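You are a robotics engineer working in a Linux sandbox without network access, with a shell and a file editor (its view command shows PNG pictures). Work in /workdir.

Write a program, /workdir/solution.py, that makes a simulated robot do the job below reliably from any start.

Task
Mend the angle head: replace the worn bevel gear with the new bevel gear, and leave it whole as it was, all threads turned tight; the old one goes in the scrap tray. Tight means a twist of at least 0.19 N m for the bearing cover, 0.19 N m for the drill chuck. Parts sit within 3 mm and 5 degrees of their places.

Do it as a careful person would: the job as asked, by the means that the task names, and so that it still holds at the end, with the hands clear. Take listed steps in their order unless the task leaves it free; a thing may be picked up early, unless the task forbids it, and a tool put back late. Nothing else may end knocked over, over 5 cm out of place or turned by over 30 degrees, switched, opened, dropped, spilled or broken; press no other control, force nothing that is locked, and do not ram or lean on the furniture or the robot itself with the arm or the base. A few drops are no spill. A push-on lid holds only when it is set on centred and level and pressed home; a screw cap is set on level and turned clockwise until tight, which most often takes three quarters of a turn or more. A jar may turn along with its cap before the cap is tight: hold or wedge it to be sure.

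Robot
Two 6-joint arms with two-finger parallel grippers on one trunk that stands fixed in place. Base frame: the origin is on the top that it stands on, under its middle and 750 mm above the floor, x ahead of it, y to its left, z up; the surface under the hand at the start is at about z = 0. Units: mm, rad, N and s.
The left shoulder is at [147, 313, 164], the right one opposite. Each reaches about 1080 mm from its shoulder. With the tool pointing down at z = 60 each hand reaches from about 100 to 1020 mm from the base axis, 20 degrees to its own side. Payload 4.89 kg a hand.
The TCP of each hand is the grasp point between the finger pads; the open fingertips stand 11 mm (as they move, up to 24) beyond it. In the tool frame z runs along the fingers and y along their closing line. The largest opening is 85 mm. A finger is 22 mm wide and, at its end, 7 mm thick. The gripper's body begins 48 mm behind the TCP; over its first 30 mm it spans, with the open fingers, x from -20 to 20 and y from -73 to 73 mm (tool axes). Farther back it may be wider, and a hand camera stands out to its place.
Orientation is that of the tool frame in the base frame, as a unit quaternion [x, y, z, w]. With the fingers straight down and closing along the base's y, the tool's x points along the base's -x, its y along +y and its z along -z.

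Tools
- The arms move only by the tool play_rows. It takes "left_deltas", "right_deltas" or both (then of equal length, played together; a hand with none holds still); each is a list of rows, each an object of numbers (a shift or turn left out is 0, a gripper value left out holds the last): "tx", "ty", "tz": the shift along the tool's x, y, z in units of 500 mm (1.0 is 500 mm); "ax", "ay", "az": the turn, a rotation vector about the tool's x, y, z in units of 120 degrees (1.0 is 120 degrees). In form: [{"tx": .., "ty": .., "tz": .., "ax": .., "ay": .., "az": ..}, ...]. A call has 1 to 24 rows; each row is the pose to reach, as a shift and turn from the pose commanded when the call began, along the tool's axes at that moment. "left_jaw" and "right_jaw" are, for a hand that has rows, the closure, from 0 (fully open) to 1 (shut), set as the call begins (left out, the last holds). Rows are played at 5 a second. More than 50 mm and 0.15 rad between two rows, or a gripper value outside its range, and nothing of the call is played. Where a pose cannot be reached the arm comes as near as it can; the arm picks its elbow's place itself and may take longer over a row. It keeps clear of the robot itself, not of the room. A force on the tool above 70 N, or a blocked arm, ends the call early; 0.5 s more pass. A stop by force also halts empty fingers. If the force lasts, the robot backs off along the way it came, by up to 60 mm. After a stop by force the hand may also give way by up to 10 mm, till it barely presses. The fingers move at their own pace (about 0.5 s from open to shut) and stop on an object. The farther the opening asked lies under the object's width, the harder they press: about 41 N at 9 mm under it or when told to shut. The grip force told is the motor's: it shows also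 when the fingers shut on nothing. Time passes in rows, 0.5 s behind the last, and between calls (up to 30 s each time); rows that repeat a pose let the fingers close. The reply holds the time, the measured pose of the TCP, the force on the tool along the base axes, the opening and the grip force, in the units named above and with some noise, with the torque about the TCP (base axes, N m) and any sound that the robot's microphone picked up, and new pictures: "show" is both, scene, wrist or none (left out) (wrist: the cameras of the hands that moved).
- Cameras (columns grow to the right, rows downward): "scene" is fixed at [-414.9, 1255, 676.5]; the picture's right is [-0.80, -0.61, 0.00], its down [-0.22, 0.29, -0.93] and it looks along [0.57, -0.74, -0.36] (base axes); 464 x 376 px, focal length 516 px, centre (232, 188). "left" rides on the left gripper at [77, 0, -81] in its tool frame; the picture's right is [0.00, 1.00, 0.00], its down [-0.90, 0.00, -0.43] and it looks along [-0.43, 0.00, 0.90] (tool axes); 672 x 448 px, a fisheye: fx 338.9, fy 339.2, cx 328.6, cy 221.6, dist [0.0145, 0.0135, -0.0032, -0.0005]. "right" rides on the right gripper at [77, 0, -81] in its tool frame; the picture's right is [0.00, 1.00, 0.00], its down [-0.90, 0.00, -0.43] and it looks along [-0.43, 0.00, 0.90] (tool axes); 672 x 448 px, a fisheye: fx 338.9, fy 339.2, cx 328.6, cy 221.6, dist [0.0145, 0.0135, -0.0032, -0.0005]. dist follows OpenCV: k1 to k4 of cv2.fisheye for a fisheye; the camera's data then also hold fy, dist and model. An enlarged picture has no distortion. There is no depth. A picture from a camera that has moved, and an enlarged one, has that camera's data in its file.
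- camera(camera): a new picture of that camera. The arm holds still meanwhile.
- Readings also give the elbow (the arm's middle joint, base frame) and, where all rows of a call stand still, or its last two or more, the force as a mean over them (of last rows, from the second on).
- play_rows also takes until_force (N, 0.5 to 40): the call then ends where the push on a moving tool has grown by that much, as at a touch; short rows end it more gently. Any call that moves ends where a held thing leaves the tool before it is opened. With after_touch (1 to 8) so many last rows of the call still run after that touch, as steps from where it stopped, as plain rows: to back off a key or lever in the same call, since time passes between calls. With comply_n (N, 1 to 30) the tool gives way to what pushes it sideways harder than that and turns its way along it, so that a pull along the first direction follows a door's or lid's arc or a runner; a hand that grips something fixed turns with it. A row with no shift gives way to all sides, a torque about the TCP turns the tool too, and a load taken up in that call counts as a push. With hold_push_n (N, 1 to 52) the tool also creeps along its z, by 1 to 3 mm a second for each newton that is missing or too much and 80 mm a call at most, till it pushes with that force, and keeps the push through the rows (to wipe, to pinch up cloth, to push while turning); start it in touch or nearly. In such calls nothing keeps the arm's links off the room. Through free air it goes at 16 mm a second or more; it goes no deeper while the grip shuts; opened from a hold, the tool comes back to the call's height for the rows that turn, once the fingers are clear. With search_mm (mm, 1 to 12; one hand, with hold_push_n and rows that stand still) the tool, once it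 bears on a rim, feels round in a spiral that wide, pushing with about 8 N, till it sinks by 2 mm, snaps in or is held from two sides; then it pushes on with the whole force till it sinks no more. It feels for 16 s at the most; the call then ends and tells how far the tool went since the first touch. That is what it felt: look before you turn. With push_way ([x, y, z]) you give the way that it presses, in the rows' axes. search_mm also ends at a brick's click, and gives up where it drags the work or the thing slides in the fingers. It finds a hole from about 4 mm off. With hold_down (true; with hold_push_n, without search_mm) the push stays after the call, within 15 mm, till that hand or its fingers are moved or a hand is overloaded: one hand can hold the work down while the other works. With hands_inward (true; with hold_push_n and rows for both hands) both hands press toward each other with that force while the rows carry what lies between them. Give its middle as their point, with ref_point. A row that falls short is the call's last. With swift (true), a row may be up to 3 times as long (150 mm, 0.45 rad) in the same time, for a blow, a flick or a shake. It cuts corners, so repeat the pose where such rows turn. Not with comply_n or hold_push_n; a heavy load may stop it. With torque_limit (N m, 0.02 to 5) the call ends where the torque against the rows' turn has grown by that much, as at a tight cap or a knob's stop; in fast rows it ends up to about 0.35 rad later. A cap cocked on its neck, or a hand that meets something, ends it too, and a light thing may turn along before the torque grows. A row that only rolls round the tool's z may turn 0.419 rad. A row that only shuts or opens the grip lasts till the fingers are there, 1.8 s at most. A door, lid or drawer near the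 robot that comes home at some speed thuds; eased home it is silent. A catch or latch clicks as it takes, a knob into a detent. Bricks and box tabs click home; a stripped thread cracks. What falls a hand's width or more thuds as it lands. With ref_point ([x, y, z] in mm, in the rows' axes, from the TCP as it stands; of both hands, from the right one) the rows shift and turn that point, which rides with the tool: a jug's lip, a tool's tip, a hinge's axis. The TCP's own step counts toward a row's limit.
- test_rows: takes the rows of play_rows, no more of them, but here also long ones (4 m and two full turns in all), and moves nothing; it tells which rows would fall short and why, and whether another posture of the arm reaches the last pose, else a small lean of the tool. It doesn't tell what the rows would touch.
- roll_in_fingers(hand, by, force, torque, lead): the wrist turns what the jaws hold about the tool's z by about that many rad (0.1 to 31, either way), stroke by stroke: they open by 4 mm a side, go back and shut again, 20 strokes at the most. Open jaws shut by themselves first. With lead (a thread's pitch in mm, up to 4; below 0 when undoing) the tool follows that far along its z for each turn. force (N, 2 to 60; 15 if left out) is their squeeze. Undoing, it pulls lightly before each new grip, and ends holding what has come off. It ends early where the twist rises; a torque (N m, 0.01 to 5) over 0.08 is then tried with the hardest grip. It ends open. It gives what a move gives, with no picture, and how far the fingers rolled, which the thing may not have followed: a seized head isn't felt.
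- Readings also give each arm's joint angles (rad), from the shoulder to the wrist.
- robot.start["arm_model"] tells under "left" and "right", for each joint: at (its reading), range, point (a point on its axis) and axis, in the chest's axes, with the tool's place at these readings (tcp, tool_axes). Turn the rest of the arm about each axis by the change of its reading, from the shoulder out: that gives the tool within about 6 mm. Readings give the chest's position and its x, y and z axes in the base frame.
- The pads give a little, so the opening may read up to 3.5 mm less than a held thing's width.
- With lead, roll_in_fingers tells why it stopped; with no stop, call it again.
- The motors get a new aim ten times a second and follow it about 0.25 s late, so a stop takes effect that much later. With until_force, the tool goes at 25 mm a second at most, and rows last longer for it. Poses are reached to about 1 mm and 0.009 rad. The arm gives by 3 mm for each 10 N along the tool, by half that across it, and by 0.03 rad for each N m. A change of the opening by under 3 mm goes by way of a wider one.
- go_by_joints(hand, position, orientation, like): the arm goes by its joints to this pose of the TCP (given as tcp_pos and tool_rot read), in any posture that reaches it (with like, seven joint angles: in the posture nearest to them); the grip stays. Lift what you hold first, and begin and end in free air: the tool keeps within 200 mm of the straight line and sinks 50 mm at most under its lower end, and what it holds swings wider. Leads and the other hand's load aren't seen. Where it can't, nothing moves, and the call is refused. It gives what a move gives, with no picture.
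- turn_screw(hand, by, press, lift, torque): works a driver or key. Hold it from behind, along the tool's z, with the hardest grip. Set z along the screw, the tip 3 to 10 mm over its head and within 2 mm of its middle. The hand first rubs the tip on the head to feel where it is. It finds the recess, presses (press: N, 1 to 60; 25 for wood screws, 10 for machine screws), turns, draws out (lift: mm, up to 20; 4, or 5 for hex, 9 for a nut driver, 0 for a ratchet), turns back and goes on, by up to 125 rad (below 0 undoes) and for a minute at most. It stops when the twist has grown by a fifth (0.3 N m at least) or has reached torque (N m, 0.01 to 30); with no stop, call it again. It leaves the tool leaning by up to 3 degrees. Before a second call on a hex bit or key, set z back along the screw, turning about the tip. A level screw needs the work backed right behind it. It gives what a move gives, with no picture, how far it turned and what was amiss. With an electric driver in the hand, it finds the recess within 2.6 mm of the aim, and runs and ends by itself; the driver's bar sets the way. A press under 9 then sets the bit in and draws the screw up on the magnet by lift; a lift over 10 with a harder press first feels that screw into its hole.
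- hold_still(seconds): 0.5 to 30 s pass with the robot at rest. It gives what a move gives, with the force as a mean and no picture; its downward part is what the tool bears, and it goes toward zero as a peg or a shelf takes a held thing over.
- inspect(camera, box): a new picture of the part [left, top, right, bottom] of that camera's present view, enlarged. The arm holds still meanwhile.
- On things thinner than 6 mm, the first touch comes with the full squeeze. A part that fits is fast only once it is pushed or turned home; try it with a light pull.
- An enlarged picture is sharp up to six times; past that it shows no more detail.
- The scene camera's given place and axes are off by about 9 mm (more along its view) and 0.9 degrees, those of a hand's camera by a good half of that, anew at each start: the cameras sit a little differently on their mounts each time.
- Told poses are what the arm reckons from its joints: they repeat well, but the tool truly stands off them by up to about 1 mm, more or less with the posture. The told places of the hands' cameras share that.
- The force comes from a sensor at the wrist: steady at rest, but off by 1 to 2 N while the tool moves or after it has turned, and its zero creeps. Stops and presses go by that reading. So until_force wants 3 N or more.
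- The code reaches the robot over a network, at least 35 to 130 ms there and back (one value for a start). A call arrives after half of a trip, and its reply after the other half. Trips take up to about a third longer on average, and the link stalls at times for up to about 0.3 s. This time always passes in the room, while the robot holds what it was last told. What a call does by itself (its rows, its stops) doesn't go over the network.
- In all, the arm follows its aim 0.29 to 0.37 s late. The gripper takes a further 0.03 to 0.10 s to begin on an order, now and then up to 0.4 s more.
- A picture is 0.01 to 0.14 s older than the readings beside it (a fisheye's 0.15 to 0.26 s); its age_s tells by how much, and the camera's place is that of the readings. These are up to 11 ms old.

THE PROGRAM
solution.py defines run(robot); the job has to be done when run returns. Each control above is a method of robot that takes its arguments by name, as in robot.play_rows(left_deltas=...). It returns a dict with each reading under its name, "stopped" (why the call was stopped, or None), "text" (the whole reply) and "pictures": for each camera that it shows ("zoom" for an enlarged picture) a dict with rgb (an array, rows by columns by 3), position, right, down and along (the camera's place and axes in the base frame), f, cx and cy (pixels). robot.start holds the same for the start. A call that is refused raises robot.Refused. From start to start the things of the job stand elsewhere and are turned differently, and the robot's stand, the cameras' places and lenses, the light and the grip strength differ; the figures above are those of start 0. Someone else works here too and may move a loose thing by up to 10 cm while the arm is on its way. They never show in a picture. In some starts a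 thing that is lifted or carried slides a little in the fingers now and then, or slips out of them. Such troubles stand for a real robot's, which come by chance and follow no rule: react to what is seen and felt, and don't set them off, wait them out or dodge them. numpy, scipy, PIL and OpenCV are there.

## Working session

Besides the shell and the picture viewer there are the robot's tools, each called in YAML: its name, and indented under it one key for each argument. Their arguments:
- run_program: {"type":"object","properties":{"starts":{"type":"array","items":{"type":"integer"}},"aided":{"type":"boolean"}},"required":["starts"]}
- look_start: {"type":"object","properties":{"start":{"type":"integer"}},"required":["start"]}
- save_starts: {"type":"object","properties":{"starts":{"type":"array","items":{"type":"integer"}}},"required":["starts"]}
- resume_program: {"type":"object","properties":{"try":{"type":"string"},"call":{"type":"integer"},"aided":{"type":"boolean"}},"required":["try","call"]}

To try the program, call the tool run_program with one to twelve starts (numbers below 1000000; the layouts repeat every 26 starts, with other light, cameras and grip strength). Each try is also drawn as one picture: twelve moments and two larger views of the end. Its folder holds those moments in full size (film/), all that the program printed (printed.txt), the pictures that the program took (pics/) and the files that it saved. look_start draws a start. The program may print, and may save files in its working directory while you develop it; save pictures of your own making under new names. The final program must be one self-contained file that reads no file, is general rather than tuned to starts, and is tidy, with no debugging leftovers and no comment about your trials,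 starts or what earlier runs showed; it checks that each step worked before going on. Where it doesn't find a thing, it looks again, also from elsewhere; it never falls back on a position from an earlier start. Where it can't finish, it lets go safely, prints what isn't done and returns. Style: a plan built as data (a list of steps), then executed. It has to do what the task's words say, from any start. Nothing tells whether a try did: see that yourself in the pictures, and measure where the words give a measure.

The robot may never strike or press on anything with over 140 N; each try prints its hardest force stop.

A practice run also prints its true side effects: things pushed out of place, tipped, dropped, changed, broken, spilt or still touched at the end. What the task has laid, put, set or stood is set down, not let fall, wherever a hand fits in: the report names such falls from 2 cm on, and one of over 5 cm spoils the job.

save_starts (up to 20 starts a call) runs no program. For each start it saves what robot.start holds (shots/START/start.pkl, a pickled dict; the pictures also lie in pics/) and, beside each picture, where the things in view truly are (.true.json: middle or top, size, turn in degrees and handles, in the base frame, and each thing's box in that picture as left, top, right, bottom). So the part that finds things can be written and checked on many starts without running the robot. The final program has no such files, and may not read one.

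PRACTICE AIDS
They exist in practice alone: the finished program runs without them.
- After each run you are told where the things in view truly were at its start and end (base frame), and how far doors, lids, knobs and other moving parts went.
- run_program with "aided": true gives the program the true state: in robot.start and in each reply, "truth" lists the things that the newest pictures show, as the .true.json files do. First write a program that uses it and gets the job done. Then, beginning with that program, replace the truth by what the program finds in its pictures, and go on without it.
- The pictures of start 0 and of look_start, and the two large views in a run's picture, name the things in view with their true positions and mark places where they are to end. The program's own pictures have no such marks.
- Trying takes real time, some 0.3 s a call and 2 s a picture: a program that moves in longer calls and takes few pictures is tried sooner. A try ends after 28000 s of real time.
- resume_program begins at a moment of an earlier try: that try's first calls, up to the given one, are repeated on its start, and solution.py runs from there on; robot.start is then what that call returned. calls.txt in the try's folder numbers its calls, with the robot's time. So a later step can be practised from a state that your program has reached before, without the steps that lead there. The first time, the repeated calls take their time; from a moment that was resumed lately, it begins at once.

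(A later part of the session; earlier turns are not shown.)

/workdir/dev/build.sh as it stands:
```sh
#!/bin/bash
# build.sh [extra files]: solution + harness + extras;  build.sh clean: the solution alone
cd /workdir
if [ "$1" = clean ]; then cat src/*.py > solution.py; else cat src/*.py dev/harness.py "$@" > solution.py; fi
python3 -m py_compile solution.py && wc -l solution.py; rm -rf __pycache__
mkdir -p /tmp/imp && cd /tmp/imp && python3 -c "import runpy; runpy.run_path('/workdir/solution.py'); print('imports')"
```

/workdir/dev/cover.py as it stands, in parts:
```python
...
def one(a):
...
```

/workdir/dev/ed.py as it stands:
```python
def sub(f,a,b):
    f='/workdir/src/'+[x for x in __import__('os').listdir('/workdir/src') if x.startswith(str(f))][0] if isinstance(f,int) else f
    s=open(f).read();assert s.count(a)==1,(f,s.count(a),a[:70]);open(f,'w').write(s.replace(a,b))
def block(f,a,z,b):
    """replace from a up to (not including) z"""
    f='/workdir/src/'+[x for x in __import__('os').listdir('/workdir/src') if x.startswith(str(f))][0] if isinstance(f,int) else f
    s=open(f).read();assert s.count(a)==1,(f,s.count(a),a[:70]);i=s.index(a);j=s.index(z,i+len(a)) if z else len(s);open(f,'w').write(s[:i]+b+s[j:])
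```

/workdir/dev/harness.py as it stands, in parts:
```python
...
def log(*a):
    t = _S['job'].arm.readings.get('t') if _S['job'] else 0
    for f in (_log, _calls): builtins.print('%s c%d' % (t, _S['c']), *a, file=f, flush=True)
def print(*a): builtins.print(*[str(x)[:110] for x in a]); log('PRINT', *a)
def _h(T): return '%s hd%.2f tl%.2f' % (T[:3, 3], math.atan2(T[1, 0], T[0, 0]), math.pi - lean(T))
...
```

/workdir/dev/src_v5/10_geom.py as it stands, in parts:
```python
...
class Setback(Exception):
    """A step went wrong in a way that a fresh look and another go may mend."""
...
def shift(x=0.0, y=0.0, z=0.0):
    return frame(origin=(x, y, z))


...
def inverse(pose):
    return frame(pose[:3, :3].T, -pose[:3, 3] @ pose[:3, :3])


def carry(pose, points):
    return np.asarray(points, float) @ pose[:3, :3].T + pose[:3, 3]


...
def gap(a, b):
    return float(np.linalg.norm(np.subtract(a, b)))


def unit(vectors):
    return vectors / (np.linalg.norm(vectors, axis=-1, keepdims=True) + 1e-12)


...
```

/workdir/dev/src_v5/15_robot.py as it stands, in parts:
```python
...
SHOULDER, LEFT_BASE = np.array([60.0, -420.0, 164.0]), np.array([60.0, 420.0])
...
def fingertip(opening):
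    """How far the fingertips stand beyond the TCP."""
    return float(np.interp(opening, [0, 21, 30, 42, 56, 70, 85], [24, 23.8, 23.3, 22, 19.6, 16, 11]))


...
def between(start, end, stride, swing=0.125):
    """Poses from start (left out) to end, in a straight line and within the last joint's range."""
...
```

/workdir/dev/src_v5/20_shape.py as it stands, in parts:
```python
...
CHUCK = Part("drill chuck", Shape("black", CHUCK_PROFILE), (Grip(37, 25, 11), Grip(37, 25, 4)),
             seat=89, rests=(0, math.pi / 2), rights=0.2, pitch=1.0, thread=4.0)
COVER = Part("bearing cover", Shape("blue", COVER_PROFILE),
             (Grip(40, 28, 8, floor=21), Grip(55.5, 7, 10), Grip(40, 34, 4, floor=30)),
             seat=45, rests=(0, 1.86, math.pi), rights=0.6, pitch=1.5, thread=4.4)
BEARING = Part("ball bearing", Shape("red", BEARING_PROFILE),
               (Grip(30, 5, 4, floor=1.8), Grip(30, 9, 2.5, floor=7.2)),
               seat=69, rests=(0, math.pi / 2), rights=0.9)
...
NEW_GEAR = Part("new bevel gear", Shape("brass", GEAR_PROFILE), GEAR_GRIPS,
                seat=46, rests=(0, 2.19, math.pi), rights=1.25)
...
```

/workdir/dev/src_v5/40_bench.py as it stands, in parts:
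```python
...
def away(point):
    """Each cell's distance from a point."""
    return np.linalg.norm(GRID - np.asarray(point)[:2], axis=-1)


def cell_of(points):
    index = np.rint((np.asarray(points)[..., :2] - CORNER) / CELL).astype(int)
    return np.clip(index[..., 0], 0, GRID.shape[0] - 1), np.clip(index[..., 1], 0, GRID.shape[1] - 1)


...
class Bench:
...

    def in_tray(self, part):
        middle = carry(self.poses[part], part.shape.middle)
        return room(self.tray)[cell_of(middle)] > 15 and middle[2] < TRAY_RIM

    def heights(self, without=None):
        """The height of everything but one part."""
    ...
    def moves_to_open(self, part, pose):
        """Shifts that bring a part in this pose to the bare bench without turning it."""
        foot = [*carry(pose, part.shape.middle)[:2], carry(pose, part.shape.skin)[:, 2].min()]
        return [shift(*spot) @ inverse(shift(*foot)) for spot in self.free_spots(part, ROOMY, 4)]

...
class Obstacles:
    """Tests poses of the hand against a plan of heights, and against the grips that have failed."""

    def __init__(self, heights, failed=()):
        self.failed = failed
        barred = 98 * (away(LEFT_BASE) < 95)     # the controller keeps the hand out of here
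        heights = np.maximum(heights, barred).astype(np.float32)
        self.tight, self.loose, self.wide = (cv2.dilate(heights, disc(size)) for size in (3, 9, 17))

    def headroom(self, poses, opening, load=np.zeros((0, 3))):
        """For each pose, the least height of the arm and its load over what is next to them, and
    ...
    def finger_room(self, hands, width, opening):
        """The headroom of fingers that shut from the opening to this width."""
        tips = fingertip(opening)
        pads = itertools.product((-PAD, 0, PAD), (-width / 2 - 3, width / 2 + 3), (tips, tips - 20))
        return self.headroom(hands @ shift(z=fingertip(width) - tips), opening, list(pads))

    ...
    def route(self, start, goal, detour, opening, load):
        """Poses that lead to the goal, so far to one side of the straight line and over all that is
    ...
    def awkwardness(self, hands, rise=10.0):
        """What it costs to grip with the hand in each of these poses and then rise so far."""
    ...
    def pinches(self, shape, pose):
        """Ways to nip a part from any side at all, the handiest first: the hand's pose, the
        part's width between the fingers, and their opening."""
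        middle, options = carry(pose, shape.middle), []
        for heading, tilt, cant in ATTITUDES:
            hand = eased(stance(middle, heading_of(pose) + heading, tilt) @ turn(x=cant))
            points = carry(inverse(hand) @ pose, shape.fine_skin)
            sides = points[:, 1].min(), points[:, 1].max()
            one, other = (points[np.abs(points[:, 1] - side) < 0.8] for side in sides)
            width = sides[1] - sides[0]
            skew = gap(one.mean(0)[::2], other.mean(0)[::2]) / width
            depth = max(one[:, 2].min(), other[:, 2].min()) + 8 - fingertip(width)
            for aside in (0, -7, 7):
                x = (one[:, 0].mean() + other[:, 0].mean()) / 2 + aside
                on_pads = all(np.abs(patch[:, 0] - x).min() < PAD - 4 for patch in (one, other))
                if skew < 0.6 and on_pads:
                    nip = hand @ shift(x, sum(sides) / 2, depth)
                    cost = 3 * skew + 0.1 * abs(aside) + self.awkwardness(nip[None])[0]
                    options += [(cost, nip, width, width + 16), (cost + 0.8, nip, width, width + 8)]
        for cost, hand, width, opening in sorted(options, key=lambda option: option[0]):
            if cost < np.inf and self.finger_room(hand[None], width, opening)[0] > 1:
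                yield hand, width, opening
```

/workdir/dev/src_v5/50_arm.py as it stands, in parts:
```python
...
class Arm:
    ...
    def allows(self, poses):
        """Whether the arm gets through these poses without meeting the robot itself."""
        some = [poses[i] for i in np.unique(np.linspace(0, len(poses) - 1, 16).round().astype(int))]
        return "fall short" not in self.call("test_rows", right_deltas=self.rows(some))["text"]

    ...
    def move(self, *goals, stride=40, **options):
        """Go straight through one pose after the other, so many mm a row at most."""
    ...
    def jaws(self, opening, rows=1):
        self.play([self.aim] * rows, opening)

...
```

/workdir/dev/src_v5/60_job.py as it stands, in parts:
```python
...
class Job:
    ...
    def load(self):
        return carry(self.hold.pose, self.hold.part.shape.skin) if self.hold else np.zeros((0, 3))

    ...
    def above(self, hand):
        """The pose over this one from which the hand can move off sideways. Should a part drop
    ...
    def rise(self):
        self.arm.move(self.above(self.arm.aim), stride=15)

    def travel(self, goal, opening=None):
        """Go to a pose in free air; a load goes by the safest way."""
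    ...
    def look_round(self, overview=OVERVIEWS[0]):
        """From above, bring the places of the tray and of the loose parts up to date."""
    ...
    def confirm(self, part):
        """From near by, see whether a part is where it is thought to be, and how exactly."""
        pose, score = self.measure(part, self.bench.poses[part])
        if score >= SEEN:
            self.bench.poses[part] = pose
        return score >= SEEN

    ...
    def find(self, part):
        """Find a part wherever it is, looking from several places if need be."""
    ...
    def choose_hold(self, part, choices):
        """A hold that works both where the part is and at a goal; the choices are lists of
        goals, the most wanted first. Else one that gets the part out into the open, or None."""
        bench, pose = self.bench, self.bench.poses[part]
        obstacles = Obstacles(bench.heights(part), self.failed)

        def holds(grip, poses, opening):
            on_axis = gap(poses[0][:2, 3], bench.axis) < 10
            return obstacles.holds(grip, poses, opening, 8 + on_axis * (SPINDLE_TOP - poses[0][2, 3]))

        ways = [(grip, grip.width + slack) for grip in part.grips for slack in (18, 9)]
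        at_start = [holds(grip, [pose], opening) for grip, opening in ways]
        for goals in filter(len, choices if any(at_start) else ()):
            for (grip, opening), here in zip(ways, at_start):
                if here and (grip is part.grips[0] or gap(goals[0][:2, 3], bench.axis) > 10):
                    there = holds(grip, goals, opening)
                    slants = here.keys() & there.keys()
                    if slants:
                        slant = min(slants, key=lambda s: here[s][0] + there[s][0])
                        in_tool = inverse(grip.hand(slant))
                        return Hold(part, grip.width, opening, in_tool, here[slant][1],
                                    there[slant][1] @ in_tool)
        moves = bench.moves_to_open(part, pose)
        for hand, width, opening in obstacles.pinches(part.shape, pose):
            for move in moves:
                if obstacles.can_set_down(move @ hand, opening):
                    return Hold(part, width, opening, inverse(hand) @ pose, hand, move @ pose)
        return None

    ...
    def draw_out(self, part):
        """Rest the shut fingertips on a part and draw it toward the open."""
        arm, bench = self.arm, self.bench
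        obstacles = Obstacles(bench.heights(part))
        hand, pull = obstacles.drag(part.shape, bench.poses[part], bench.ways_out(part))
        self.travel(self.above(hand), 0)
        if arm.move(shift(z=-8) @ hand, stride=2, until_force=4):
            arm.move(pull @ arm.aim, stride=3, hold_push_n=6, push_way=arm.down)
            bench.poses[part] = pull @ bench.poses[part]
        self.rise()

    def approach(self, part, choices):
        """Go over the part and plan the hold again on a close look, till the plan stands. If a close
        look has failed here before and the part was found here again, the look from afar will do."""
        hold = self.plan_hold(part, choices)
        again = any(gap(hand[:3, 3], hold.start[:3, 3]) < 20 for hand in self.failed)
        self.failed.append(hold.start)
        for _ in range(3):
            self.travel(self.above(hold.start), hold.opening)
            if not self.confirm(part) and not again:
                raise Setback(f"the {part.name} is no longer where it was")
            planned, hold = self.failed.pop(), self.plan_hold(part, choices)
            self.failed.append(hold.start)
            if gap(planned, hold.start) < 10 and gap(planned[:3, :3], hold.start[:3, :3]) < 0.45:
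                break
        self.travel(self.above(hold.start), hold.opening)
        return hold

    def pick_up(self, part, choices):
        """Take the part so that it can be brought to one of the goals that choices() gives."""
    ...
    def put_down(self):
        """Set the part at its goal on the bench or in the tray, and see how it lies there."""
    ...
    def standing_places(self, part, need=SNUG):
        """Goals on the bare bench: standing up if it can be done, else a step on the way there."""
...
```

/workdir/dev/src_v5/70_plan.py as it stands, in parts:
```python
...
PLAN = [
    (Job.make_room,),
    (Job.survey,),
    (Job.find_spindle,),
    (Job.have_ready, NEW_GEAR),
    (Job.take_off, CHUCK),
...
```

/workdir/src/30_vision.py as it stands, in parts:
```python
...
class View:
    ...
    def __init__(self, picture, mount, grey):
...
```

```bash
cd /workdir; python3 - <<'E'
exec(open('dev/ed.py').read())
sub(40,'''    def __init__(self, heights, failed=()):
        self.failed = failed
        barred = 98 * (away(LEFT_BASE) < 95)     # the controller keeps the hand out of here
''','''    def __init__(self, heights, failed=(), reserve=7):
        self.failed = failed
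        barred = 98 * (away(LEFT_BASE) < 88 + reserve)     # the controller keeps the hand out of here
''')
sub(40,'''            depth = max(one[:, 2].min(), other[:, 2].min()) + 8 - fingertip(width)
            for aside in (0, -7, 7):
''','''            touch = max(one[:, 2].min(), other[:, 2].min()) - fingertip(width)
            for aside, bite in itertools.product((0, -7, 7), (8, 4.5)):
''')
sub(40,'''                    nip = hand @ shift(x, sum(sides) / 2, depth)
                    cost = 3 * skew + 0.1 * abs(aside) + self.awkwardness(nip[None])[0]
''','''                    nip = hand @ shift(x, sum(sides) / 2, touch + bite)
                    cost = 3 * skew + 0.1 * abs(aside) - 0.4 * bite + self.awkwardness(nip[None])[0]
''')
sub(60,'''        moves = bench.moves_to_open(part, pose)
        for hand, width, opening in obstacles.pinches(part.shape, pose):
''','''        moves = bench.moves_to_open(part, pose)
        closer = Obstacles(bench.heights(part), self.failed, reserve=0)
        for hand, width, opening in closer.pinches(part.shape, pose):
''')
E
export OMP_NUM_THREADS=1 OPENBLAS_NUM_THREADS=1; time python3 dev/cover.py 'runs/037_start555/state09*'
cat > dev/x_probe3.py <<'E'

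def probe(job):
    """probe"""
    arm, b = job.arm, job.bench; job.look_round(); part = BEARING
    b.poses = {}
    def places():
        yield [shift(*b.axis, part.seat)]
        yield from job.standing_places(part)
    ys = range(-40, 401, 40)
    builtins.print('   ', ' '.join('%3d' % y for y in ys))
    for x in (50, 70, 90, 110, 130, 150, 180, 330, 360, 390, 420):
        row = []
        for y in ys:
            b.poses[part] = shift(x, y); job.failed = []
            if b.heights(part)[cell_of(carry(b.poses[part], part.shape.skin))].max() > 0: row.append('-'); continue
            for n in range(1, 8):
                h = job.choose_hold(part, places())
                if h is None: row.append('#%d' % n); break
                job.failed.append(h.start); ob = Obstacles(job.heights()); up = job.above(h.start)
                rs = filter(len, (ob.route(arm.aim, up, d, h.opening, job.load()) for d in (0, 35, -35, 70, -70, 120, -120)))
                if any(arm.allows([*r[::4], *between(up, h.start, 10)]) for r in rs):
                    row.append(('G' if h.opening - h.width in (18, 9) else 'p') + str(n)); break
                log('FAILED', x, y, _h(h.start))
            else: row.append('X')
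        builtins.print('%3d' % x, ' '.join('%3s' % r for r in row))
PLAN[4:] = [(probe,)]
E
dev/build.sh dev/x_probe3.py
```

```text
[222.38 459.81] [88, 92, 96, 100, 104, 108, 112, 116, 120, 124]
ball bearing     #pppppGGG |  #pppppGGG |  #pppGGGGG |  #ppppGGGG |  ####      |  ######## 
new bevel gear    pppppGGG |   pppppGGG |   ppppGGGG |   ppppGGGG |   ##       |   #####   
bearing cover       ppGGGG |     ppGGGG |     pGGGGG |     pGGGGG |            |     #     
drill chuck       ppppGGGG |   ppppGGGG |   pppGGGGG |   pppGGGGG |   pp       |   pppppp  
1856 solution.py
imports
real	1m14.742s
user	2m6.698s
sys	0m6.172s
```

run_program:
  starts: [581,573]
  aided: true

```text
start 581: the program ran to its end; ended at 96 s after 203 calls; force stops 0; side effects: none; picture: runs/042_start581/film.png
truly, at the start (base frame, mm): new bevel gear middle [259.0, 362.0, 12.0], turned 55.0 degrees; bearing cover middle [222.0, 460.0, 66.0], turned -90.0 degrees; drill chuck middle [222.0, 460.0, 116.0], turned -90.0 degrees; head scrap top [278.0, 240.0, 4.0], turned -11.0 degrees; leaflet middle [514.0, 499.0, 133.0], turned -80.0 degrees; scrap tray middle [278.0, 240.0, 14.0], turned -11.0 degrees
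truly, at the end (base frame, mm): new bevel gear middle [259.0, 362.0, 12.0], turned 55.0 degrees; bearing cover middle [222.0, 460.0, 66.0], turned -90.0 degrees; drill chuck middle [222.0, 460.0, 116.0], turned -90.0 degrees; head scrap top [278.0, 240.0, 4.0], turned -11.0 degrees; scrap tray middle [278.0, 240.0, 14.0], turned -11.0 degrees
    -40   0  40  80 120 160 200 240 280 320 360 400
 50   -   -   -  G1  G1  G1  G1  G1  G1  #5   -   -
 70   -   -   -  G1  G1  G1  G1  G1  G1  #3   -   -
 90  G1  G1  G1  G1  G1  G1  G1  G1  G1  #5   -   -
110  G1  G1  G1  G1  G1  G1  G1  G1  G1  G3   -   -
130  G1  G1  G1  G1  G1  G1  G1  G1  G1  G1   -   -
150  G1  G1  G1  G1  G1  G1  G1  G1  G1  G1  #5   -
180  G1  G1  G1  G1  G1  G1  G1  G1  G1  G1  G1   -
330  G1  G1  G1  G1  G1  G1   -   -   -  G1  G1   -
360  G1  G1  G1  G1  G1  G1  G1   -   -  G1  G1  G1
390  G1  G1  G1  G1  G1  G1  G1  G1  G1  G1  G1  G1
420  G1  G1  G1  G1  G1  G1  G1  G1  G1  G1   -   -
Done: the new gear is in, the head is closed tight and the worn gear is in the tray.

start 573: the program ran to its end; ended at 77 s after 165 calls; force stops 0; side effects: none; picture: runs/042_start573/film.png
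truly, at the start (base frame, mm): new bevel gear middle [235.0, 197.0, 12.0], turned -127.0 degrees; bearing cover middle [222.0, 360.0, 66.0], turned -90.0 degrees; drill chuck middle [222.0, 360.0, 116.0], turned -90.0 degrees; head scrap top [222.0, -30.0, 4.0], turned -92.0 degrees; leaflet middle [469.0, 468.0, 133.0], turned -74.0 degrees; scrap tray middle [222.0, -30.0, 14.0], turned -92.0 degrees
truly, at the end (base frame, mm): new bevel gear middle [235.0, 197.0, 12.0], turned -127.0 degrees; bearing cover middle [222.0, 360.0, 66.0], turned -90.0 degrees; drill chuck middle [222.0, 360.0, 116.0], turned -90.0 degrees; head scrap top [222.0, -30.0, 4.0], turned -92.0 degrees; scrap tray middle [222.0, -30.0, 14.0], turned -92.0 degrees; leaflet middle [469.0, 468.0, 133.0], turned -74.0 degrees
    -40   0  40  80 120 160 200 240 280 320 360 400
 50   -   -   -  G1  G1  G1  G1  G1  G1  #5   -   -
 70   -   -   -  G1  G1  G1  G1  G1  G1  #3   -   -
 90  G1  G1  G1  G1  G1  G1  G1  G1  G1  #5   -   -
110  G1  G1  G1  G1  G1  G1  G1  G1  G1  G3   -   -
130  G1  G1  G1  G1  G1  G1  G1  G1  G1  G1   -   -
150  G1  G1  G1  G1  G1  G1  G1  G1  G1  G1  #1   -
180   -   -   -  G1  G1  G1  G1  G1   -   -   -   -
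330  G1  G1  G1  G1  G1  G1  G1  G1   -   -   -   -
360  G1  G1  G1  G1  G1  G1  G1  G1  G1  G1  G1  G1
390  G1  G1  G1  G1  G1  G1  G1  G1  G1  G1   -   -
420  G1  G1  G1  G1  G1  G1  G1   -   -   -   -   -
Done: the new gear is in, the head is closed tight and the worn gear is in the tray.
```

```bash
cd /workdir; grep -B1 "FAILED" runs/042_start581/log.txt | grep -v '^--' | cut -c1-230
```

```text
36.8 c44 TEST right hand would fall short: row 12, 13, 14, 15, 16 (row 12: the arm would meet the robot's body; short by 16.0 mm and 0.0 rad; another posture of the arm reaches the last pose)
36.8 c44 FAILED 50 320 [ 46.3 306.2  28.5] hd-1.83 tl0.30
36.8 c44 hold 30.000000000000007 38.00000000000001 [ 53.7 306.2  28.5] hd-1.31 tl0.30 -> [231.   66.    6.2] ln0 hd0 [234.7  52.2  28.5] hd-1.31 tl0.30 1.2s
36.8 c44 FAILED 50 320 [ 53.7 306.2  28.5] hd-1.31 tl0.30
36.8 c51 TEST right hand would fall short: row 12, 13, 14, 15, 16 (row 12: the arm would meet the robot's body; short by 16.0 mm and 0.0 rad; another posture of the arm reaches the last pose)
36.8 c51 FAILED 50 320 [ 46.3 306.2  28.5] hd-1.83 tl0.30
36.8 c51 hold 30.000000000000007 38.00000000000001 [ 53.7 306.2  28.5] hd-1.31 tl0.30 -> [231.   66.    6.2] ln0 hd0 [234.7  52.2  28.5] hd-1.31 tl0.30 1.7s
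36.8 c51 FAILED 50 320 [ 53.7 306.2  28.5] hd-1.31 tl0.30
36.8 c57 hold 30.0 46.0 [ 70.  305.7  28.5] hd-1.57 tl0.30 -> [231.   66.    6.2] ln0 hd0 [231.   51.7  28.5] hd-1.57 tl0.30 1.0s
36.8 c57 FAILED 70 320 [ 70.  305.7  28.5] hd-1.57 tl0.30
36.8 c57 hold 30.0 46.0 [ 70.  305.7  28.5] hd-1.57 tl0.30 -> [231.   66.    6.2] ln0 hd0 [231.   51.7  28.5] hd-1.57 tl0.30 1.5s
36.8 c57 FAILED 70 320 [ 70.  305.7  28.5] hd-1.57 tl0.30
36.8 c73 TEST right hand would fall short: row 13, 14, 15, 16 (row 13: the arm would meet the robot's body; short by 17.0 mm and 0.0 rad; another posture of the arm reaches the last pose)
36.8 c73 FAILED 90 320 [ 91.7 313.7  27.2] hd-1.31 tl0.30
36.8 c80 TEST right hand would fall short: row 13, 14, 15, 16 (row 13: the arm would meet the robot's body; short by 17.0 mm and 0.0 rad; another posture of the arm reaches the last pose)
36.8 c80 FAILED 90 320 [ 91.7 313.7  27.2] hd-1.31 tl0.30
36.8 c80 hold 30.0 46.0 [100.1 309.9  28.5] hd-0.79 tl0.30 -> [231.   66.    6.2] ln0 hd0 [241.1  55.9  28.5] hd-0.79 tl0.30 1.0s
36.8 c80 FAILED 90 320 [100.1 309.9  28.5] hd-0.79 tl0.30
36.8 c80 hold 30.0 46.0 [100.1 309.9  28.5] hd-0.79 tl0.30 -> [231.   66.    6.2] ln0 hd0 [241.1  55.9  28.5] hd-0.79 tl0.30 1.4s
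36.8 c80 FAILED 90 320 [100.1 309.9  28.5] hd-0.79 tl0.30
36.8 c96 TEST right hand would fall short: row 13, 14, 15, 16 (row 13: the arm would meet the robot's body; short by 18.0 mm and 0.0 rad; another posture of the arm reaches the last pose)
36.8 c96 FAILED 110 320 [110.4 319.3  26.7] hd-1.05 tl0.17
36.8 c103 TEST right hand would fall short: row 13, 14, 15, 16 (row 13: the arm would meet the robot's body; short by 18.0 mm and 0.0 rad; another posture of the arm reaches the last pose)
36.8 c103 FAILED 110 320 [110.4 319.3  26.7] hd-1.05 tl0.17
36.8 c131 TEST right hand would fall short: row 13, 14, 15, 16 (row 13: the arm would meet the robot's body; short by 18.0 mm and 0.0 rad; another posture of the arm reaches the last pose)
36.8 c131 FAILED 150 360 [154.6 355.4  27.2] hd-0.79 tl0.30
36.8 c138 TEST right hand would fall short: row 13, 14, 15, 16 (row 13: the arm would meet the robot's body; short by 14.0 mm and 0.0 rad; another posture of the arm reaches the last pose)
36.8 c138 FAILED 150 360 [156.3 358.3  27.2] hd-0.26 tl0.30
36.8 c145 TEST right hand would fall short: row 13, 14, 15, 16 (row 13: the arm would meet the robot's body; short by 18.0 mm and 0.0 rad; another posture of the arm reaches the last pose)
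36.8 c145 FAILED 150 360 [154.6 355.4  27.2] hd-0.79 tl0.30
36.8 c152 TEST right hand would fall short: row 13, 14, 15, 16 (row 13: the arm would meet the robot's body; short by 14.0 mm and 0.0 rad; another posture of the arm reaches the last pose)
36.8 c152 FAILED 150 360 [156.3 358.3  27.2] hd-0.26 tl0.30
```

```bash
cd /workdir; cp dev/src_v5/*.py src/; python3 - <<'E'
exec(open('dev/ed.py').read())
sub(40,'''    def __init__(self, heights, failed=()):
        self.failed = failed
        barred = 98 * (away(LEFT_BASE) < 95)     # the controller keeps the hand out of here
''','''    def __init__(self, heights, failed=(), keep_off=95):
        self.failed = failed
        barred = 98 * (away(LEFT_BASE) < keep_off)     # the controller keeps the hand out of here
''')
sub(40,'''            depth = max(one[:, 2].min(), other[:, 2].min()) + 8 - fingertip(width)
            for aside in (0, -7, 7):
''','''            touch = max(one[:, 2].min(), other[:, 2].min()) - fingertip(width)
            for aside, (bite, doubt) in itertools.product((0, -7, 7), ((8, 0), (6, 1.5))):
''')
sub(40,'''                    nip = hand @ shift(x, sum(sides) / 2, depth)
                    cost = 3 * skew + 0.1 * abs(aside) + self.awkwardness(nip[None])[0]
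''','''                    nip = hand @ shift(x, sum(sides) / 2, touch + bite)
                    cost = 3 * skew + 0.1 * abs(aside) + doubt + self.awkwardness(nip[None])[0]
''')
sub(40,'''                yield hand, width, opening
''','''                yield hand, width, opening

    def side_pinches(self, shape, pose):
        """Pinches that the hand can slide into on a level, each with the pull that leads back out,
        away from the left arm's base."""
        outward = unit(carry(pose, shape.middle)[:2] - LEFT_BASE)
        for hand, width, opening in self.pinches(shape, pose):
            way = unit(np.cross(hand[:3, 1], (0, 0, 1)))[:2]
            pull = shift(*35 * np.sign(way @ outward) * way, 1)
            path, load = np.linspace(hand, pull @ hand, 5), carry(inverse(hand) @ pose, shape.skin)
            if (abs(way @ outward) > 0.5 and self.finger_room(path, width, opening)[0].min() > 1
                    and self.headroom(path[2:], width, load)[0].min() > -1):
                yield hand, width, opening, pull
''')
sub(40,'''    def in_tray(self, part):
''','''    def by_left_base(self, part):
        return away(LEFT_BASE)[cell_of(carry(self.poses[part], part.shape.middle))] < 122

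    def in_tray(self, part):
''')
sub(60,'''    def approach(self, part, choices):
''','''    def slide_from_base(self, part):
        """Nip a part that lies by the left arm's base and slide it away, if that can be done. The
        controller lets the fingers get nearest to the base when they come in low, from the side."""
        arm, bench, pose = self.arm, self.bench, self.bench.poses[part]
        obstacles = Obstacles(bench.heights(part), self.failed, keep_off=0)
        for hand, width, opening, pull in obstacles.side_pinches(part.shape, pose):
            if abs(arm.opening - opening) > 2:
                arm.jaws(opening)
            over = self.above(pull @ hand)
            if arm.allows([*between(arm.aim, over, 40)[::4], over, *between(pull @ hand, hand, 12)]):
                break
        else:
            return
        self.failed.append(hand)
        self.travel(over, opening)
        if not self.confirm(part) or gap(bench.poses[part][:3, 3], pose[:3, 3]) > 4:
            raise Setback(f"the {part.name} is no longer where it was")
        if not arm.move(pull @ hand, hand, stride=4.5, until_force=8):
            arm.jaws(width - 5)
        arm.move(pull @ hand, stride=6)
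        arm.jaws(opening, rows=2)
        self.rise()
        self.find(part)

    def approach(self, part, choices):
''')
sub(60,'''        arm, bench = self.arm, self.bench
        hold = self.approach(part, choices)
''','''        arm, bench = self.arm, self.bench
        if bench.by_left_base(part):
            self.slide_from_base(part)
        hold = self.approach(part, choices)
''')
E
cat dev/x_lay.py | head -30
```

```text
def print(*a): log('PRINT', *a)
def lay(job, part):
    """lay the {}"""
    rng = np.random.default_rng(int(job.arm.lens['rgb'].sum()) + _S['c']); b = job.bench
    if part.pitch and b.on_spindle(part):
        job.turning(part).undo(); b.poses[part] = shift(*b.axis, part.seat + part.thread); job.rise()
    job.find(part)
    hs = rng.permutation(12) * math.tau / 12
    def ch():
        for a in (min(part.rests[1], 1.7), 1.4, 1.1, 0.8):
            for h in hs: yield [leaning(part.shape, s, a, h) for s in b.free_spots(part, 70, 3)]
        yield from job.standing_places(part)
    for _ in range(2):
        job.pick_up(part, ch); g = job.hold.goal; job.bring(); job.set_down()
        if lean(g) > .5: break
    def shot(tag):
        job.arm.look(); t = _S['truth'][part.name]
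        job.arm.zoom(np.array(t['centre']) + rng.normal(0, 8, 3) * (1, 1, 0), 65, part); log('SHOT', _S['n'], tag, part.name)
    for o in OVERVIEWS[::2]:
        job.travel(o, 60); shot('far')
    n = 0
    for _ in range(20):
        try: job.travel(job.above(stance(np.add(_S['truth'][part.name]['centre'], (0, 0, 15)), rng.uniform(0, 7), rng.uniform(-.7, .7))), part.grips[0].width + 18)
        except Setback: continue
        shot('near'); n += 1
        if n == 2: break
PLAN[3:] = [(lay, p) for p in (CHUCK, COVER, BEARING, WORN_GEAR, NEW_GEAR)] + PLAN[-1:]
ATTEMPTS = 2
```

```bash
cd /workdir; python3 - <<'E'
exec(open('dev/ed.py').read())
sub(60,'''            arm.jaws(width - 5)
''','''            arm.jaws(width - 5)
            bench.poses[part] = pull @ pose
''')
E
cat > dev/x_base.py <<'E'

def probe(job):
    """probe"""
    arm, b = job.arm, job.bench; job.look_round(); keep = dict(b.poses)
    rs = (91, 95, 99, 103, 108, 114, 121)
    for part in (BEARING, NEW_GEAR, COVER, CHUCK):
        out = []
        for a in (-1.7, -1.4, -1.1, -0.8, -0.5):
            row = []
            for r in rs:
                b.poses = {part: shift(*(LEFT_BASE + r * np.array([math.cos(a), math.sin(a)])))}; pose = b.poses[part]
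                pts = carry(pose, part.shape.skin)
                if r - part.shape.radius < 75 or (b.plate | b.tray)[cell_of(pts)].any(): row.append('-'); continue
                n = 0
                for hand, width, opening, pull in Obstacles(b.heights(part), [], keep_off=0).side_pinches(part.shape, pose):
                    n += 1
                    if abs(arm.opening - opening) > 2: arm.jaws(opening)
                    over = job.above(pull @ hand)
                    if arm.allows([*between(arm.aim, over, 40)[::4], over, *between(pull @ hand, hand, 12)]): row.append(str(n)); break
                else: row.append('X%d' % n)
            out.append(' '.join(row))
        builtins.print(part.name[-7:], ' | '.join(out))
    b.poses = keep
PLAN[4:] = [(probe,)]
E
dev/build.sh dev/x_base.py
```

```text
1895 solution.py
imports
```

run_program:
  starts: [581]
  aided: true

```text
start 581: the program ran to its end; ended at 225 s after 486 calls; force stops 0; side effects: none; picture: runs/043_start581/film.png
truly, at the start (base frame, mm): new bevel gear middle [259.0, 362.0, 12.0], turned 55.0 degrees; bearing cover middle [222.0, 460.0, 66.0], turned -90.0 degrees; drill chuck middle [222.0, 460.0, 116.0], turned -90.0 degrees; head scrap top [278.0, 240.0, 4.0], turned -11.0 degrees; leaflet middle [514.0, 499.0, 133.0], turned -80.0 degrees; scrap tray middle [278.0, 240.0, 14.0], turned -11.0 degrees
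truly, at the end (base frame, mm): new bevel gear middle [259.0, 362.0, 12.0], turned 55.0 degrees; bearing cover middle [222.0, 460.0, 66.0], turned -90.0 degrees; drill chuck middle [222.0, 460.0, 116.0], turned -90.0 degrees; head scrap top [278.0, 240.0, 4.0], turned -11.0 degrees; scrap tray middle [278.0, 240.0, 14.0], turned -11.0 degrees
bearing 2 6 2 2 1 1 1 | X4 7 8 2 2 1 1 | 1 4 1 1 1 1 1 | 3 5 13 2 2 1 2 | X5 5 14 2 2 2 2
el gear - - 2 6 2 1 1 | - - X5 4 6 2 1 | - - 2 2 1 1 1 | - - 3 4 2 2 2 | - - X2 3 5 3 1
g cover - - - 1 1 1 1 | - - - 1 2 1 1 | - - - 1 1 1 2 | - - - 2 2 2 2 | - - - X1 X0 1 1
l chuck - 4 4 2 2 1 1 | - X34 8 9 2 2 1 | - 5 4 1 2 1 2 | - 10 10 6 3 2 3 | - 27 10 12 3 2 3
Done: the new gear is in, the head is closed tight and the worn gear is in the tray.
```

```bash
cd /workdir; cat > dev/x_plant.py <<'E'

def plant(job, part):
    """plant the {}"""
    if part in _S.setdefault('done', []): return
    _S['done'].append(part)
    arm, b = job.arm, job.bench; rng = np.random.default_rng(int(arm.lens['rgb'].sum()) + _S['c'])
    job.find(part)
    def option():
        for _ in range(12):
            a, r = rng.uniform(-1.6, -0.6), 78 + part.shape.radius + rng.uniform(0, 14)
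            pose = shift(*(LEFT_BASE + r * np.array([math.cos(a), math.sin(a)])))
            if b.heights(part)[cell_of(carry(pose, part.shape.skin * (.7, .7, 1)))].max() > 0: continue
            for hand, width, opening, pull in Obstacles(b.heights(part), [], keep_off=0).side_pinches(part.shape, pose):
                if abs(arm.opening - opening) > 2: arm.jaws(opening)
                over = job.above(pull @ hand)
                if arm.allows([*between(arm.aim, over, 40)[::4], over, *between(pull @ hand, hand, 12)]): return a, r, pose, hand, width, opening, pull
        raise Setback('test: no place')
    a, r, pose, hand, width, opening, pull = option()
    job.pick_up(part, lambda: [[pull @ pose @ shift(z=-1)]]); job.put_down()
    if gap(b.poses[part][:2, 3], (pull @ pose)[:2, 3]) > 3: raise Setback('test: set elsewhere')
    job.travel(job.above(pull @ hand), opening); arm.move(shift(z=-1) @ pull @ hand, stride=4.5, until_force=8); arm.jaws(width - 5)
    arm.move(shift(z=.5) @ hand, stride=6); arm.jaws(opening, rows=2); arm.move(pull @ hand, stride=6); job.rise()
    b.poses[part] = pose
    builtins.print('planted', part.name, 'r %.0f a %.2f' % (r, a))
PLAN[:] = [s for st in PLAN for s in (((plant, st[1]), st) if st[0] is Job.put_on else (st,))]
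E
dev/build.sh dev/x_plant.py
```

```text
1896 solution.py
imports
```

run_program:
  starts: [581,573,572,574,579,577]
  aided: true

```text
start 581: the program ran to its end; ended at 976 s after 668 calls; force stops 0; side effects: none; picture: runs/044_start581/film.png
truly, at the start (base frame, mm): new bevel gear middle [259.0, 362.0, 12.0], turned 55.0 degrees; bearing cover middle [222.0, 460.0, 66.0], turned -90.0 degrees; drill chuck middle [222.0, 460.0, 116.0], turned -90.0 degrees; head scrap top [278.0, 240.0, 4.0], turned -11.0 degrees; leaflet middle [514.0, 499.0, 133.0], turned -80.0 degrees; scrap tray middle [278.0, 240.0, 14.0], turned -11.0 degrees
truly, at the end (base frame, mm): new bevel gear middle [222.0, 460.0, 58.0], turned 59.0 degrees; bearing cover middle [222.0, 460.0, 66.0], turned -67.0 degrees; drill chuck middle [222.0, 460.0, 116.0], turned 155.0 degrees; worn bevel gear middle [264.0, 242.0, 16.0], turned -105.0 degrees; head scrap top [278.0, 240.0, 4.0], turned -11.0 degrees; scrap tray middle [278.0, 240.0, 14.0], turned -11.0 degrees
planted new bevel gear r 105 a -1.33
planted ball bearing r 103 a -1.09
Setback in 'put the ball bearing on the spindle': stopped in row 13 (right hand): the held thing left the tool
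Setback in 'put the ball bearing on the spindle': stopped in row 9 (right hand): the held thing left the tool;
planted bearing cover r 117 a -1.15
The bearing cover is tight at 0.30 N m.
Setback in 'plant the drill chuck': the arm fell short
The drill chuck is tight at 0.36 N m.
Done: the new gear is in, the head is closed tight and the worn gear is in the tray.

start 573: the program ran to its end; ended at 889 s after 617 calls; force stops 0; side effects: none; picture: runs/044_start573/film.png
truly, at the start (base frame, mm): new bevel gear middle [235.0, 197.0, 12.0], turned -127.0 degrees; bearing cover middle [222.0, 360.0, 66.0], turned -90.0 degrees; drill chuck middle [222.0, 360.0, 116.0], turned -90.0 degrees; head scrap top [222.0, -30.0, 4.0], turned -92.0 degrees; leaflet middle [469.0, 468.0, 133.0], turned -74.0 degrees; scrap tray middle [222.0, -30.0, 14.0], turned -92.0 degrees
truly, at the end (base frame, mm): new bevel gear middle [222.0, 360.0, 58.0], turned -118.0 degrees; bearing cover middle [222.0, 360.0, 66.0], turned 16.0 degrees; drill chuck middle [222.0, 360.0, 116.0], turned 67.0 degrees; worn bevel gear middle [222.0, -48.0, 16.0], turned -120.0 degrees; head scrap top [222.0, -30.0, 4.0], turned -92.0 degrees; scrap tray middle [222.0, -30.0, 14.0], turned -92.0 degrees; leaflet middle [469.0, 468.0, 133.0], turned -74.0 degrees
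planted new bevel gear r 111 a -1.15
planted ball bearing r 95 a -1.37
planted bearing cover r 116 a -1.18
The bearing cover is tight at 0.34 N m.
Setback in 'plant the drill chuck': the arm fell short
The drill chuck is tight at 0.37 N m.
Done: the new gear is in, the head is closed tight and the worn gear is in the tray.

start 572: the program ran to its end; ended at 953 s after 648 calls; force stops 0; side effects: none; picture: runs/044_start572/film.png
truly, at the start (base frame, mm): new bevel gear middle [216.0, 324.0, 12.0], turned 1.0 degrees; bearing cover middle [222.0, 460.0, 66.0], turned -90.0 degrees; drill chuck middle [222.0, 460.0, 116.0], turned -90.0 degrees; head scrap top [222.0, 70.0, 4.0], turned -92.0 degrees; leaflet middle [465.0, 378.0, 133.0], turned -94.0 degrees; scrap tray middle [222.0, 70.0, 14.0], turned -92.0 degrees
truly, at the end (base frame, mm): new bevel gear middle [222.0, 460.0, 58.0], turned 28.0 degrees; bearing cover middle [222.0, 460.0, 66.0], turned -75.0 degrees; drill chuck middle [222.0, 460.0, 116.0], turned 140.0 degrees; worn bevel gear middle [219.0, 50.0, 16.0], turned -120.0 degrees; head scrap top [222.0, 70.0, 4.0], turned -92.0 degrees; leaflet middle [465.0, 378.0, 133.0], turned -94.0 degrees; scrap tray middle [222.0, 70.0, 14.0], turned -92.0 degrees
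planted new bevel gear r 111 a -1.16
planted ball bearing r 93 a -1.40
planted bearing cover r 112 a -1.26
The bearing cover is tight at 0.36 N m.
Setback in 'plant the drill chuck': the arm fell short
Setback in 'put the drill chuck on the spindle': the drill chuck slipped out of the fingers
The drill chuck is tight at 0.30 N m.
Done: the new gear is in, the head is closed tight and the worn gear is in the tray.

start 574: the program ran to its end; ended at 906 s after 714 calls; force stops 0; side effects: none; picture: runs/044_start574/film.png
truly, at the start (base frame, mm): new bevel gear middle [264.0, 291.0, 12.0], turned 176.0 degrees; bearing cover middle [222.0, 460.0, 66.0], turned -90.0 degrees; drill chuck middle [222.0, 460.0, 116.0], turned -90.0 degrees; head scrap top [144.0, 135.0, 4.0], turned -98.0 degrees
truly, at the end (base frame, mm): new bevel gear middle [222.0, 460.0, 58.0], turned -150.0 degrees; bearing cover middle [222.0, 460.0, 66.0], turned -68.0 degrees; drill chuck middle [222.0, 460.0, 116.0], turned -50.0 degrees; worn bevel gear middle [144.0, 133.0, 16.0], turned -105.0 degrees; head scrap top [144.0, 135.0, 4.0], turned -98.0 degrees; scrap tray middle [144.0, 135.0, 14.0], turned -98.0 degrees
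Setback in 'take the bearing cover off and stand it aside': stopped in row 15 (right hand): the held thing lef
planted new bevel gear r 106 a -1.59
Setback in 'put the new bevel gear on the spindle': stopped in row 7 (right hand): the held thing left the too
Setback in 'plant the ball bearing': the arm fell short
Setback while getting clear: the arm fell short
Setback in 'put the ball bearing on the spindle': there is no clear way for the hand
planted bearing cover r 112 a -1.31
The bearing cover is tight at 0.36 N m.
planted drill chuck r 101 a -1.25
The drill chuck is tight at 0.32 N m.
Done: the new gear is in, the head is closed tight and the worn gear is in the tray.

start 579: the program ran to its end; ended at 1020 s after 737 calls; force stops 0; side effects: none; picture: runs/044_start579/film.png
truly, at the start (base frame, mm): new bevel gear middle [221.0, 196.0, 12.0], turned 66.0 degrees; bearing cover middle [222.0, 360.0, 66.0], turned -90.0 degrees; drill chuck middle [222.0, 360.0, 116.0], turned -90.0 degrees; head scrap top [222.0, -30.0, 4.0], turned -92.0 degrees; leaflet middle [535.0, 394.0, 133.0], turned -108.0 degrees
truly, at the end (base frame, mm): new bevel gear middle [222.0, 360.0, 58.0], turned 81.0 degrees; bearing cover middle [222.0, 360.0, 66.0], turned 6.0 degrees; drill chuck middle [222.0, 360.0, 116.0], turned 65.0 degrees; worn bevel gear middle [221.0, -46.0, 16.0], turned -120.0 degrees; head scrap top [222.0, -30.0, 4.0], turned -92.0 degrees; leaflet middle [535.0, 394.0, 133.0], turned -108.0 degrees; scrap tray middle [222.0, -30.0, 14.0], turned -92.0 degrees
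planted new bevel gear r 102 a -1.31
planted ball bearing r 98 a -1.43
planted bearing cover r 115 a -1.37
Setback in 'screw the bearing cover tight': the bearing cover doesn't get tight
The bearing cover is tight at 0.27 N m.
Setback in 'plant the drill chuck': the arm fell short
The drill chuck is tight at 0.28 N m.
Done: the new gear is in, the head is closed tight and the worn gear is in the tray.

start 577: the program ran to its end; ended at 804 s after 570 calls; force stops 0; side effects: none; picture: runs/044_start577/film.png
truly, at the start (base frame, mm): new bevel gear middle [261.0, 153.0, 12.0], turned 180.0 degrees; bearing cover middle [222.0, 360.0, 66.0], turned -90.0 degrees; drill chuck middle [222.0, 360.0, 116.0], turned -90.0 degrees; head scrap top [120.0, 137.0, 4.0], turned -85.0 degrees; leaflet middle [490.0, 418.0, 133.0], turned -83.0 degrees
truly, at the end (base frame, mm): new bevel gear middle [222.0, 360.0, 58.0], turned -172.0 degrees; bearing cover middle [222.0, 360.0, 66.0], turned 13.0 degrees; drill chuck middle [222.0, 360.0, 116.0], turned 80.0 degrees; worn bevel gear middle [117.0, 131.0, 16.0], turned -75.0 degrees; head scrap top [120.0, 137.0, 4.0], turned -85.0 degrees; scrap tray middle [120.0, 137.0, 14.0], turned -85.0 degrees; leaflet middle [490.0, 418.0, 133.0], turned -83.0 degrees
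Setback in 'plant the new bevel gear': the new bevel gear slipped out of the fingers
Setback in 'plant the ball bearing': the arm fell short
Setback while getting clear: the arm fell short
planted bearing cover r 118 a -1.37
The bearing cover is tight at 0.34 N m.
planted drill chuck r 100 a -1.52
The drill chuck is tight at 0.26 N m.
Done: the new gear is in, the head is closed tight and the worn gear is in the tray.
```

```bash
cd /workdir; for s in 573 574 577; do echo == $s; grep -n -B7 -A9 -m1 "PRINT Setback.*fell short" runs/044_start$s/moves.txt | sed 's/ T \[[^]]*\]//' | cut -c1-260; done
```

```text
== 573
479-737.3 c513 4 [103.7 286.3  87.7] hd-1.57 tl0.00 F [0.1, -0.1, -1.5] w 54.7 0.2 
480-737.3 c514 measure v79 drill chuck  loc 0.98 [102.5 287.9  27.4] ln0 hd0 TRUE [104.0, 288.0, 28.0] ln0 0.1s
481-739.0 c516 4 [104.3 280.7  89.5] hd-1.31 tl0.30 F [-0.2, -0.2, -0.3] w 54.0 0.1 
482-741.8 c517 10 [104.3 280.6  48.3] hd-1.31 tl0.30 F [0.6, 0.1, 0.4] w 54.0 0.0 
483-743.1 c518 1 [104.3 280.5  48.4] hd-1.31 tl0.30 F [0.7, -0.7, 3.0] w 36.8 23.2 
484-745.0 c519 6 [ 98.  306.4  48.5] hd-1.31 tl0.29 F [2.2, -10.8, 2.6] w 36.8 23.0  right hand out of reach, approached as far as the arm can: row 6 (row 6: the arm would meet the robot's body; short by 5.0 mm and 0.0 rad)
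485-745.0 c519 NOTE right hand out of reach, approached as far as the arm can: row 6 (row 6: the arm would meet the robot's body; short by 5.0 mm and 0.0 rad)
486:745.0 c519 PRINT Setback in 'plant the drill chuck': the arm fell short
487-747.0 c520 1 [ 97.8 305.9  48.1] hd-1.31 tl0.29 F [0.2, -0.2, 0.2] w 46.1 0.1 
488-748.4 c521 3 [ 96.9 309.   89. ] hd-1.31 tl0.30 F [0.7, 0.2, -0.3] w 46.1 0.0 
489-748.4 c521 STEP put the drill chuck on the spindle
490-751.6 c523 12 [236.9 219.3 278.2] hd-2.48 tl0.34 F [0.7, 1.0, -1.6] w 60.3 0.1 
491-753.7 c524 7 [310.7 172.  378.6] hd-3.14 tl0.45 F [0.7, 0.7, -3.5] w 60.3 0.0 
492-753.7 c526 measure v81 drill chuck far loc 0.97 [ 94.2 310.7  27.4] ln0 hd0 TRUE [96.0, 312.0, 28.0] ln0 0.1s
493-755.5 c527 1 [310.6 172.1 378.4] hd-3.14 tl0.45 F [0.9, 0.5, -3.3] w 54.0 0.0 
494-755.5 c528 TEST right hand would fall short: row 8 (row 8: the arm would meet the robot's body; short by 6.0 mm and 0.0 rad; no clear posture reaches the last pose from here)
495-758.8 c531 12 [145.2 246.5 158.2] hd-1.97 tl0.26 F [0.9, -0.6, -0.2] w 54.5 0.1 
== 574
336-482.0 c361 5 [151.2 320.1  87.5] hd-1.05 tl0.09 F [0.6, -0.6, -1.0] w 48.0 0.0 
337-482.0 c362 measure v55 ball bearing  loc 1.00 [151.4 320.5   6.2] ln0 hd0 TRUE [151.0, 321.0, 6.0] ln0 0.1s
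338-483.4 c364 3 [155.6 316.3  88.8] hd-0.78 tl0.30 F [0.3, -1.2, -0.2] w 46.3 0.0 
339-486.9 c365 14 [155.9 316.7  27. ] hd-0.78 tl0.30 F [0.7, 0.2, 0.3] w 46.3 0.1 
340-488.1 c366 1 [155.7 316.8  27.1] hd-0.78 tl0.30 F [-0.3, 0.6, -0.2] w 30.0 18.1 
341-489.9 c367 6 [135.  337.4  27.6] hd-0.78 tl0.30 F [0.8, 0.7, -0.2] w 30.0 18.4  right hand out of reach, approached as far as the arm can: row 6 (row 6: the arm would meet the robot's body; short by 6.0 mm and 0.0 rad)
342-489.9 c367 NOTE right hand out of reach, approached as far as the arm can: row 6 (row 6: the arm would meet the robot's body; short by 6.0 mm and 0.0 rad)
343:489.9 c367 PRINT Setback in 'plant the ball bearing': the arm fell short
344-490.9 c368 1 [135.  337.4  27.5] hd-0.78 tl0.30 F [0.3, 0.4, -0.1] w 39.1 0.0 
345-491.8 c369 11 [134.8 337.   33.5] hd-0.78 tl0.30 F [0.2, 0.2, -0.8] w 39.1 0.1  right hand out of reach, approached as far as the arm can: row 1 (row 1: the arm would meet the robot's body; short by 9.0 mm and 0.0 rad)
346-491.8 c369 NOTE right hand out of reach, approached as far as the arm can: row 1 (row 1: the arm would meet the robot's body; short by 9.0 mm and 0.0 rad)
347-491.8 c369 PRINT Setback while getting clear: the arm fell short
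348-491.8 c369 STEP put the ball bearing on the spindle
349-494.9 c371 12 [238.3 238.6 237.6] hd-2.15 tl0.36 F [-0.9, 2.1, 1.6] w 60.0 0.1 
350-497.3 c372 9 [310.6 170.2 379.9] hd3.14 tl0.44 F [-1.3, 3.4, 1.7] w 60.0 0.0 
351-497.3 c374 measure v57 ball bearing far loc 0.04 [ 103.4 -187.3   16.6] ln85 hd-5 TRUE [130.0, 342.0, 6.0] ln0 2.0s
352-497.3 c375 measure v58 ball bearing far loc 1.00 [129.1 341.6   6.2] ln0 hd0 TRUE [130.0, 342.0, 6.0] ln0 0.1s
== 577
250-393.2 c268 5 [133.5 304.8  87.1] hd-1.30 tl0.09 F [-0.6, 0.1, -0.6] w 48.1 0.0 
251-393.2 c269 measure v44 ball bearing  loc 1.00 [132.7 305.5   6.2] ln0 hd0 TRUE [134.0, 305.0, 6.0] ln0 0.1s
252-394.7 c271 3 [135.5 299.4  88.5] hd-1.05 tl0.30 F [0.3, -0.6, 0.0] w 45.5 0.0 
253-398.1 c272 14 [135.5 299.7  26.7] hd-1.05 tl0.30 F [-0.2, 0.2, 0.3] w 45.5 0.0 
254-399.8 c273 1 [135.6 299.7  26.9] hd-1.05 tl0.31 F [0.6, 0.1, 0.3] w 29.9 23.8 
255-401.6 c274 6 [119.9 325.8  27.5] hd-1.05 tl0.31 F [0.3, 0.1, -0.4] w 29.9 23.7  right hand out of reach, approached as far as the arm can: row 6 (row 6: the arm would meet the robot's body; short by 4.0 mm and 0.0 rad)
256-401.6 c274 NOTE right hand out of reach, approached as far as the arm can: row 6 (row 6: the arm would meet the robot's body; short by 4.0 mm and 0.0 rad)
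257:401.6 c274 PRINT Setback in 'plant the ball bearing': the arm fell short
258-402.6 c275 1 [119.9 325.8  27.5] hd-1.05 tl0.31 F [0.7, 0.0, 0.0] w 39.3 0.1 
259-403.5 c276 11 [119.8 325.7  34.4] hd-1.05 tl0.31 F [0.1, 0.0, 0.2] w 39.3 0.1  right hand out of reach, approached as far as the arm can: row 1 (row 1: the arm would meet the robot's body; short by 7.0 mm and 0.0 rad)
260-403.5 c276 NOTE right hand out of reach, approached as far as the arm can: row 1 (row 1: the arm would meet the robot's body; short by 7.0 mm and 0.0 rad)
261-403.5 c276 PRINT Setback while getting clear: the arm fell short
262-403.5 c276 STEP put the ball bearing on the spindle
263-406.6 c278 12 [233.2 235.3 239.5] hd-2.27 tl0.34 F [-1.6, -0.7, 0.5] w 60.1 0.1 
264-409.2 c279 9 [310.5 172.5 381.2] hd-3.14 tl0.44 F [-3.3, -0.8, -0.1] w 60.1 0.1 
265-409.2 c281 measure v46 ball bearing far loc 0.38 [ 113.1 -322.8   16.3] ln57 hd-179 TRUE [118.0, 331.0, 6.0] ln0 2.2s
266-409.2 c282 measure v47 ball bearing far loc 1.00 [115.5 330.4   6.2] ln0 hd0 TRUE [118.0, 331.0, 6.0] ln0 0.1s
```

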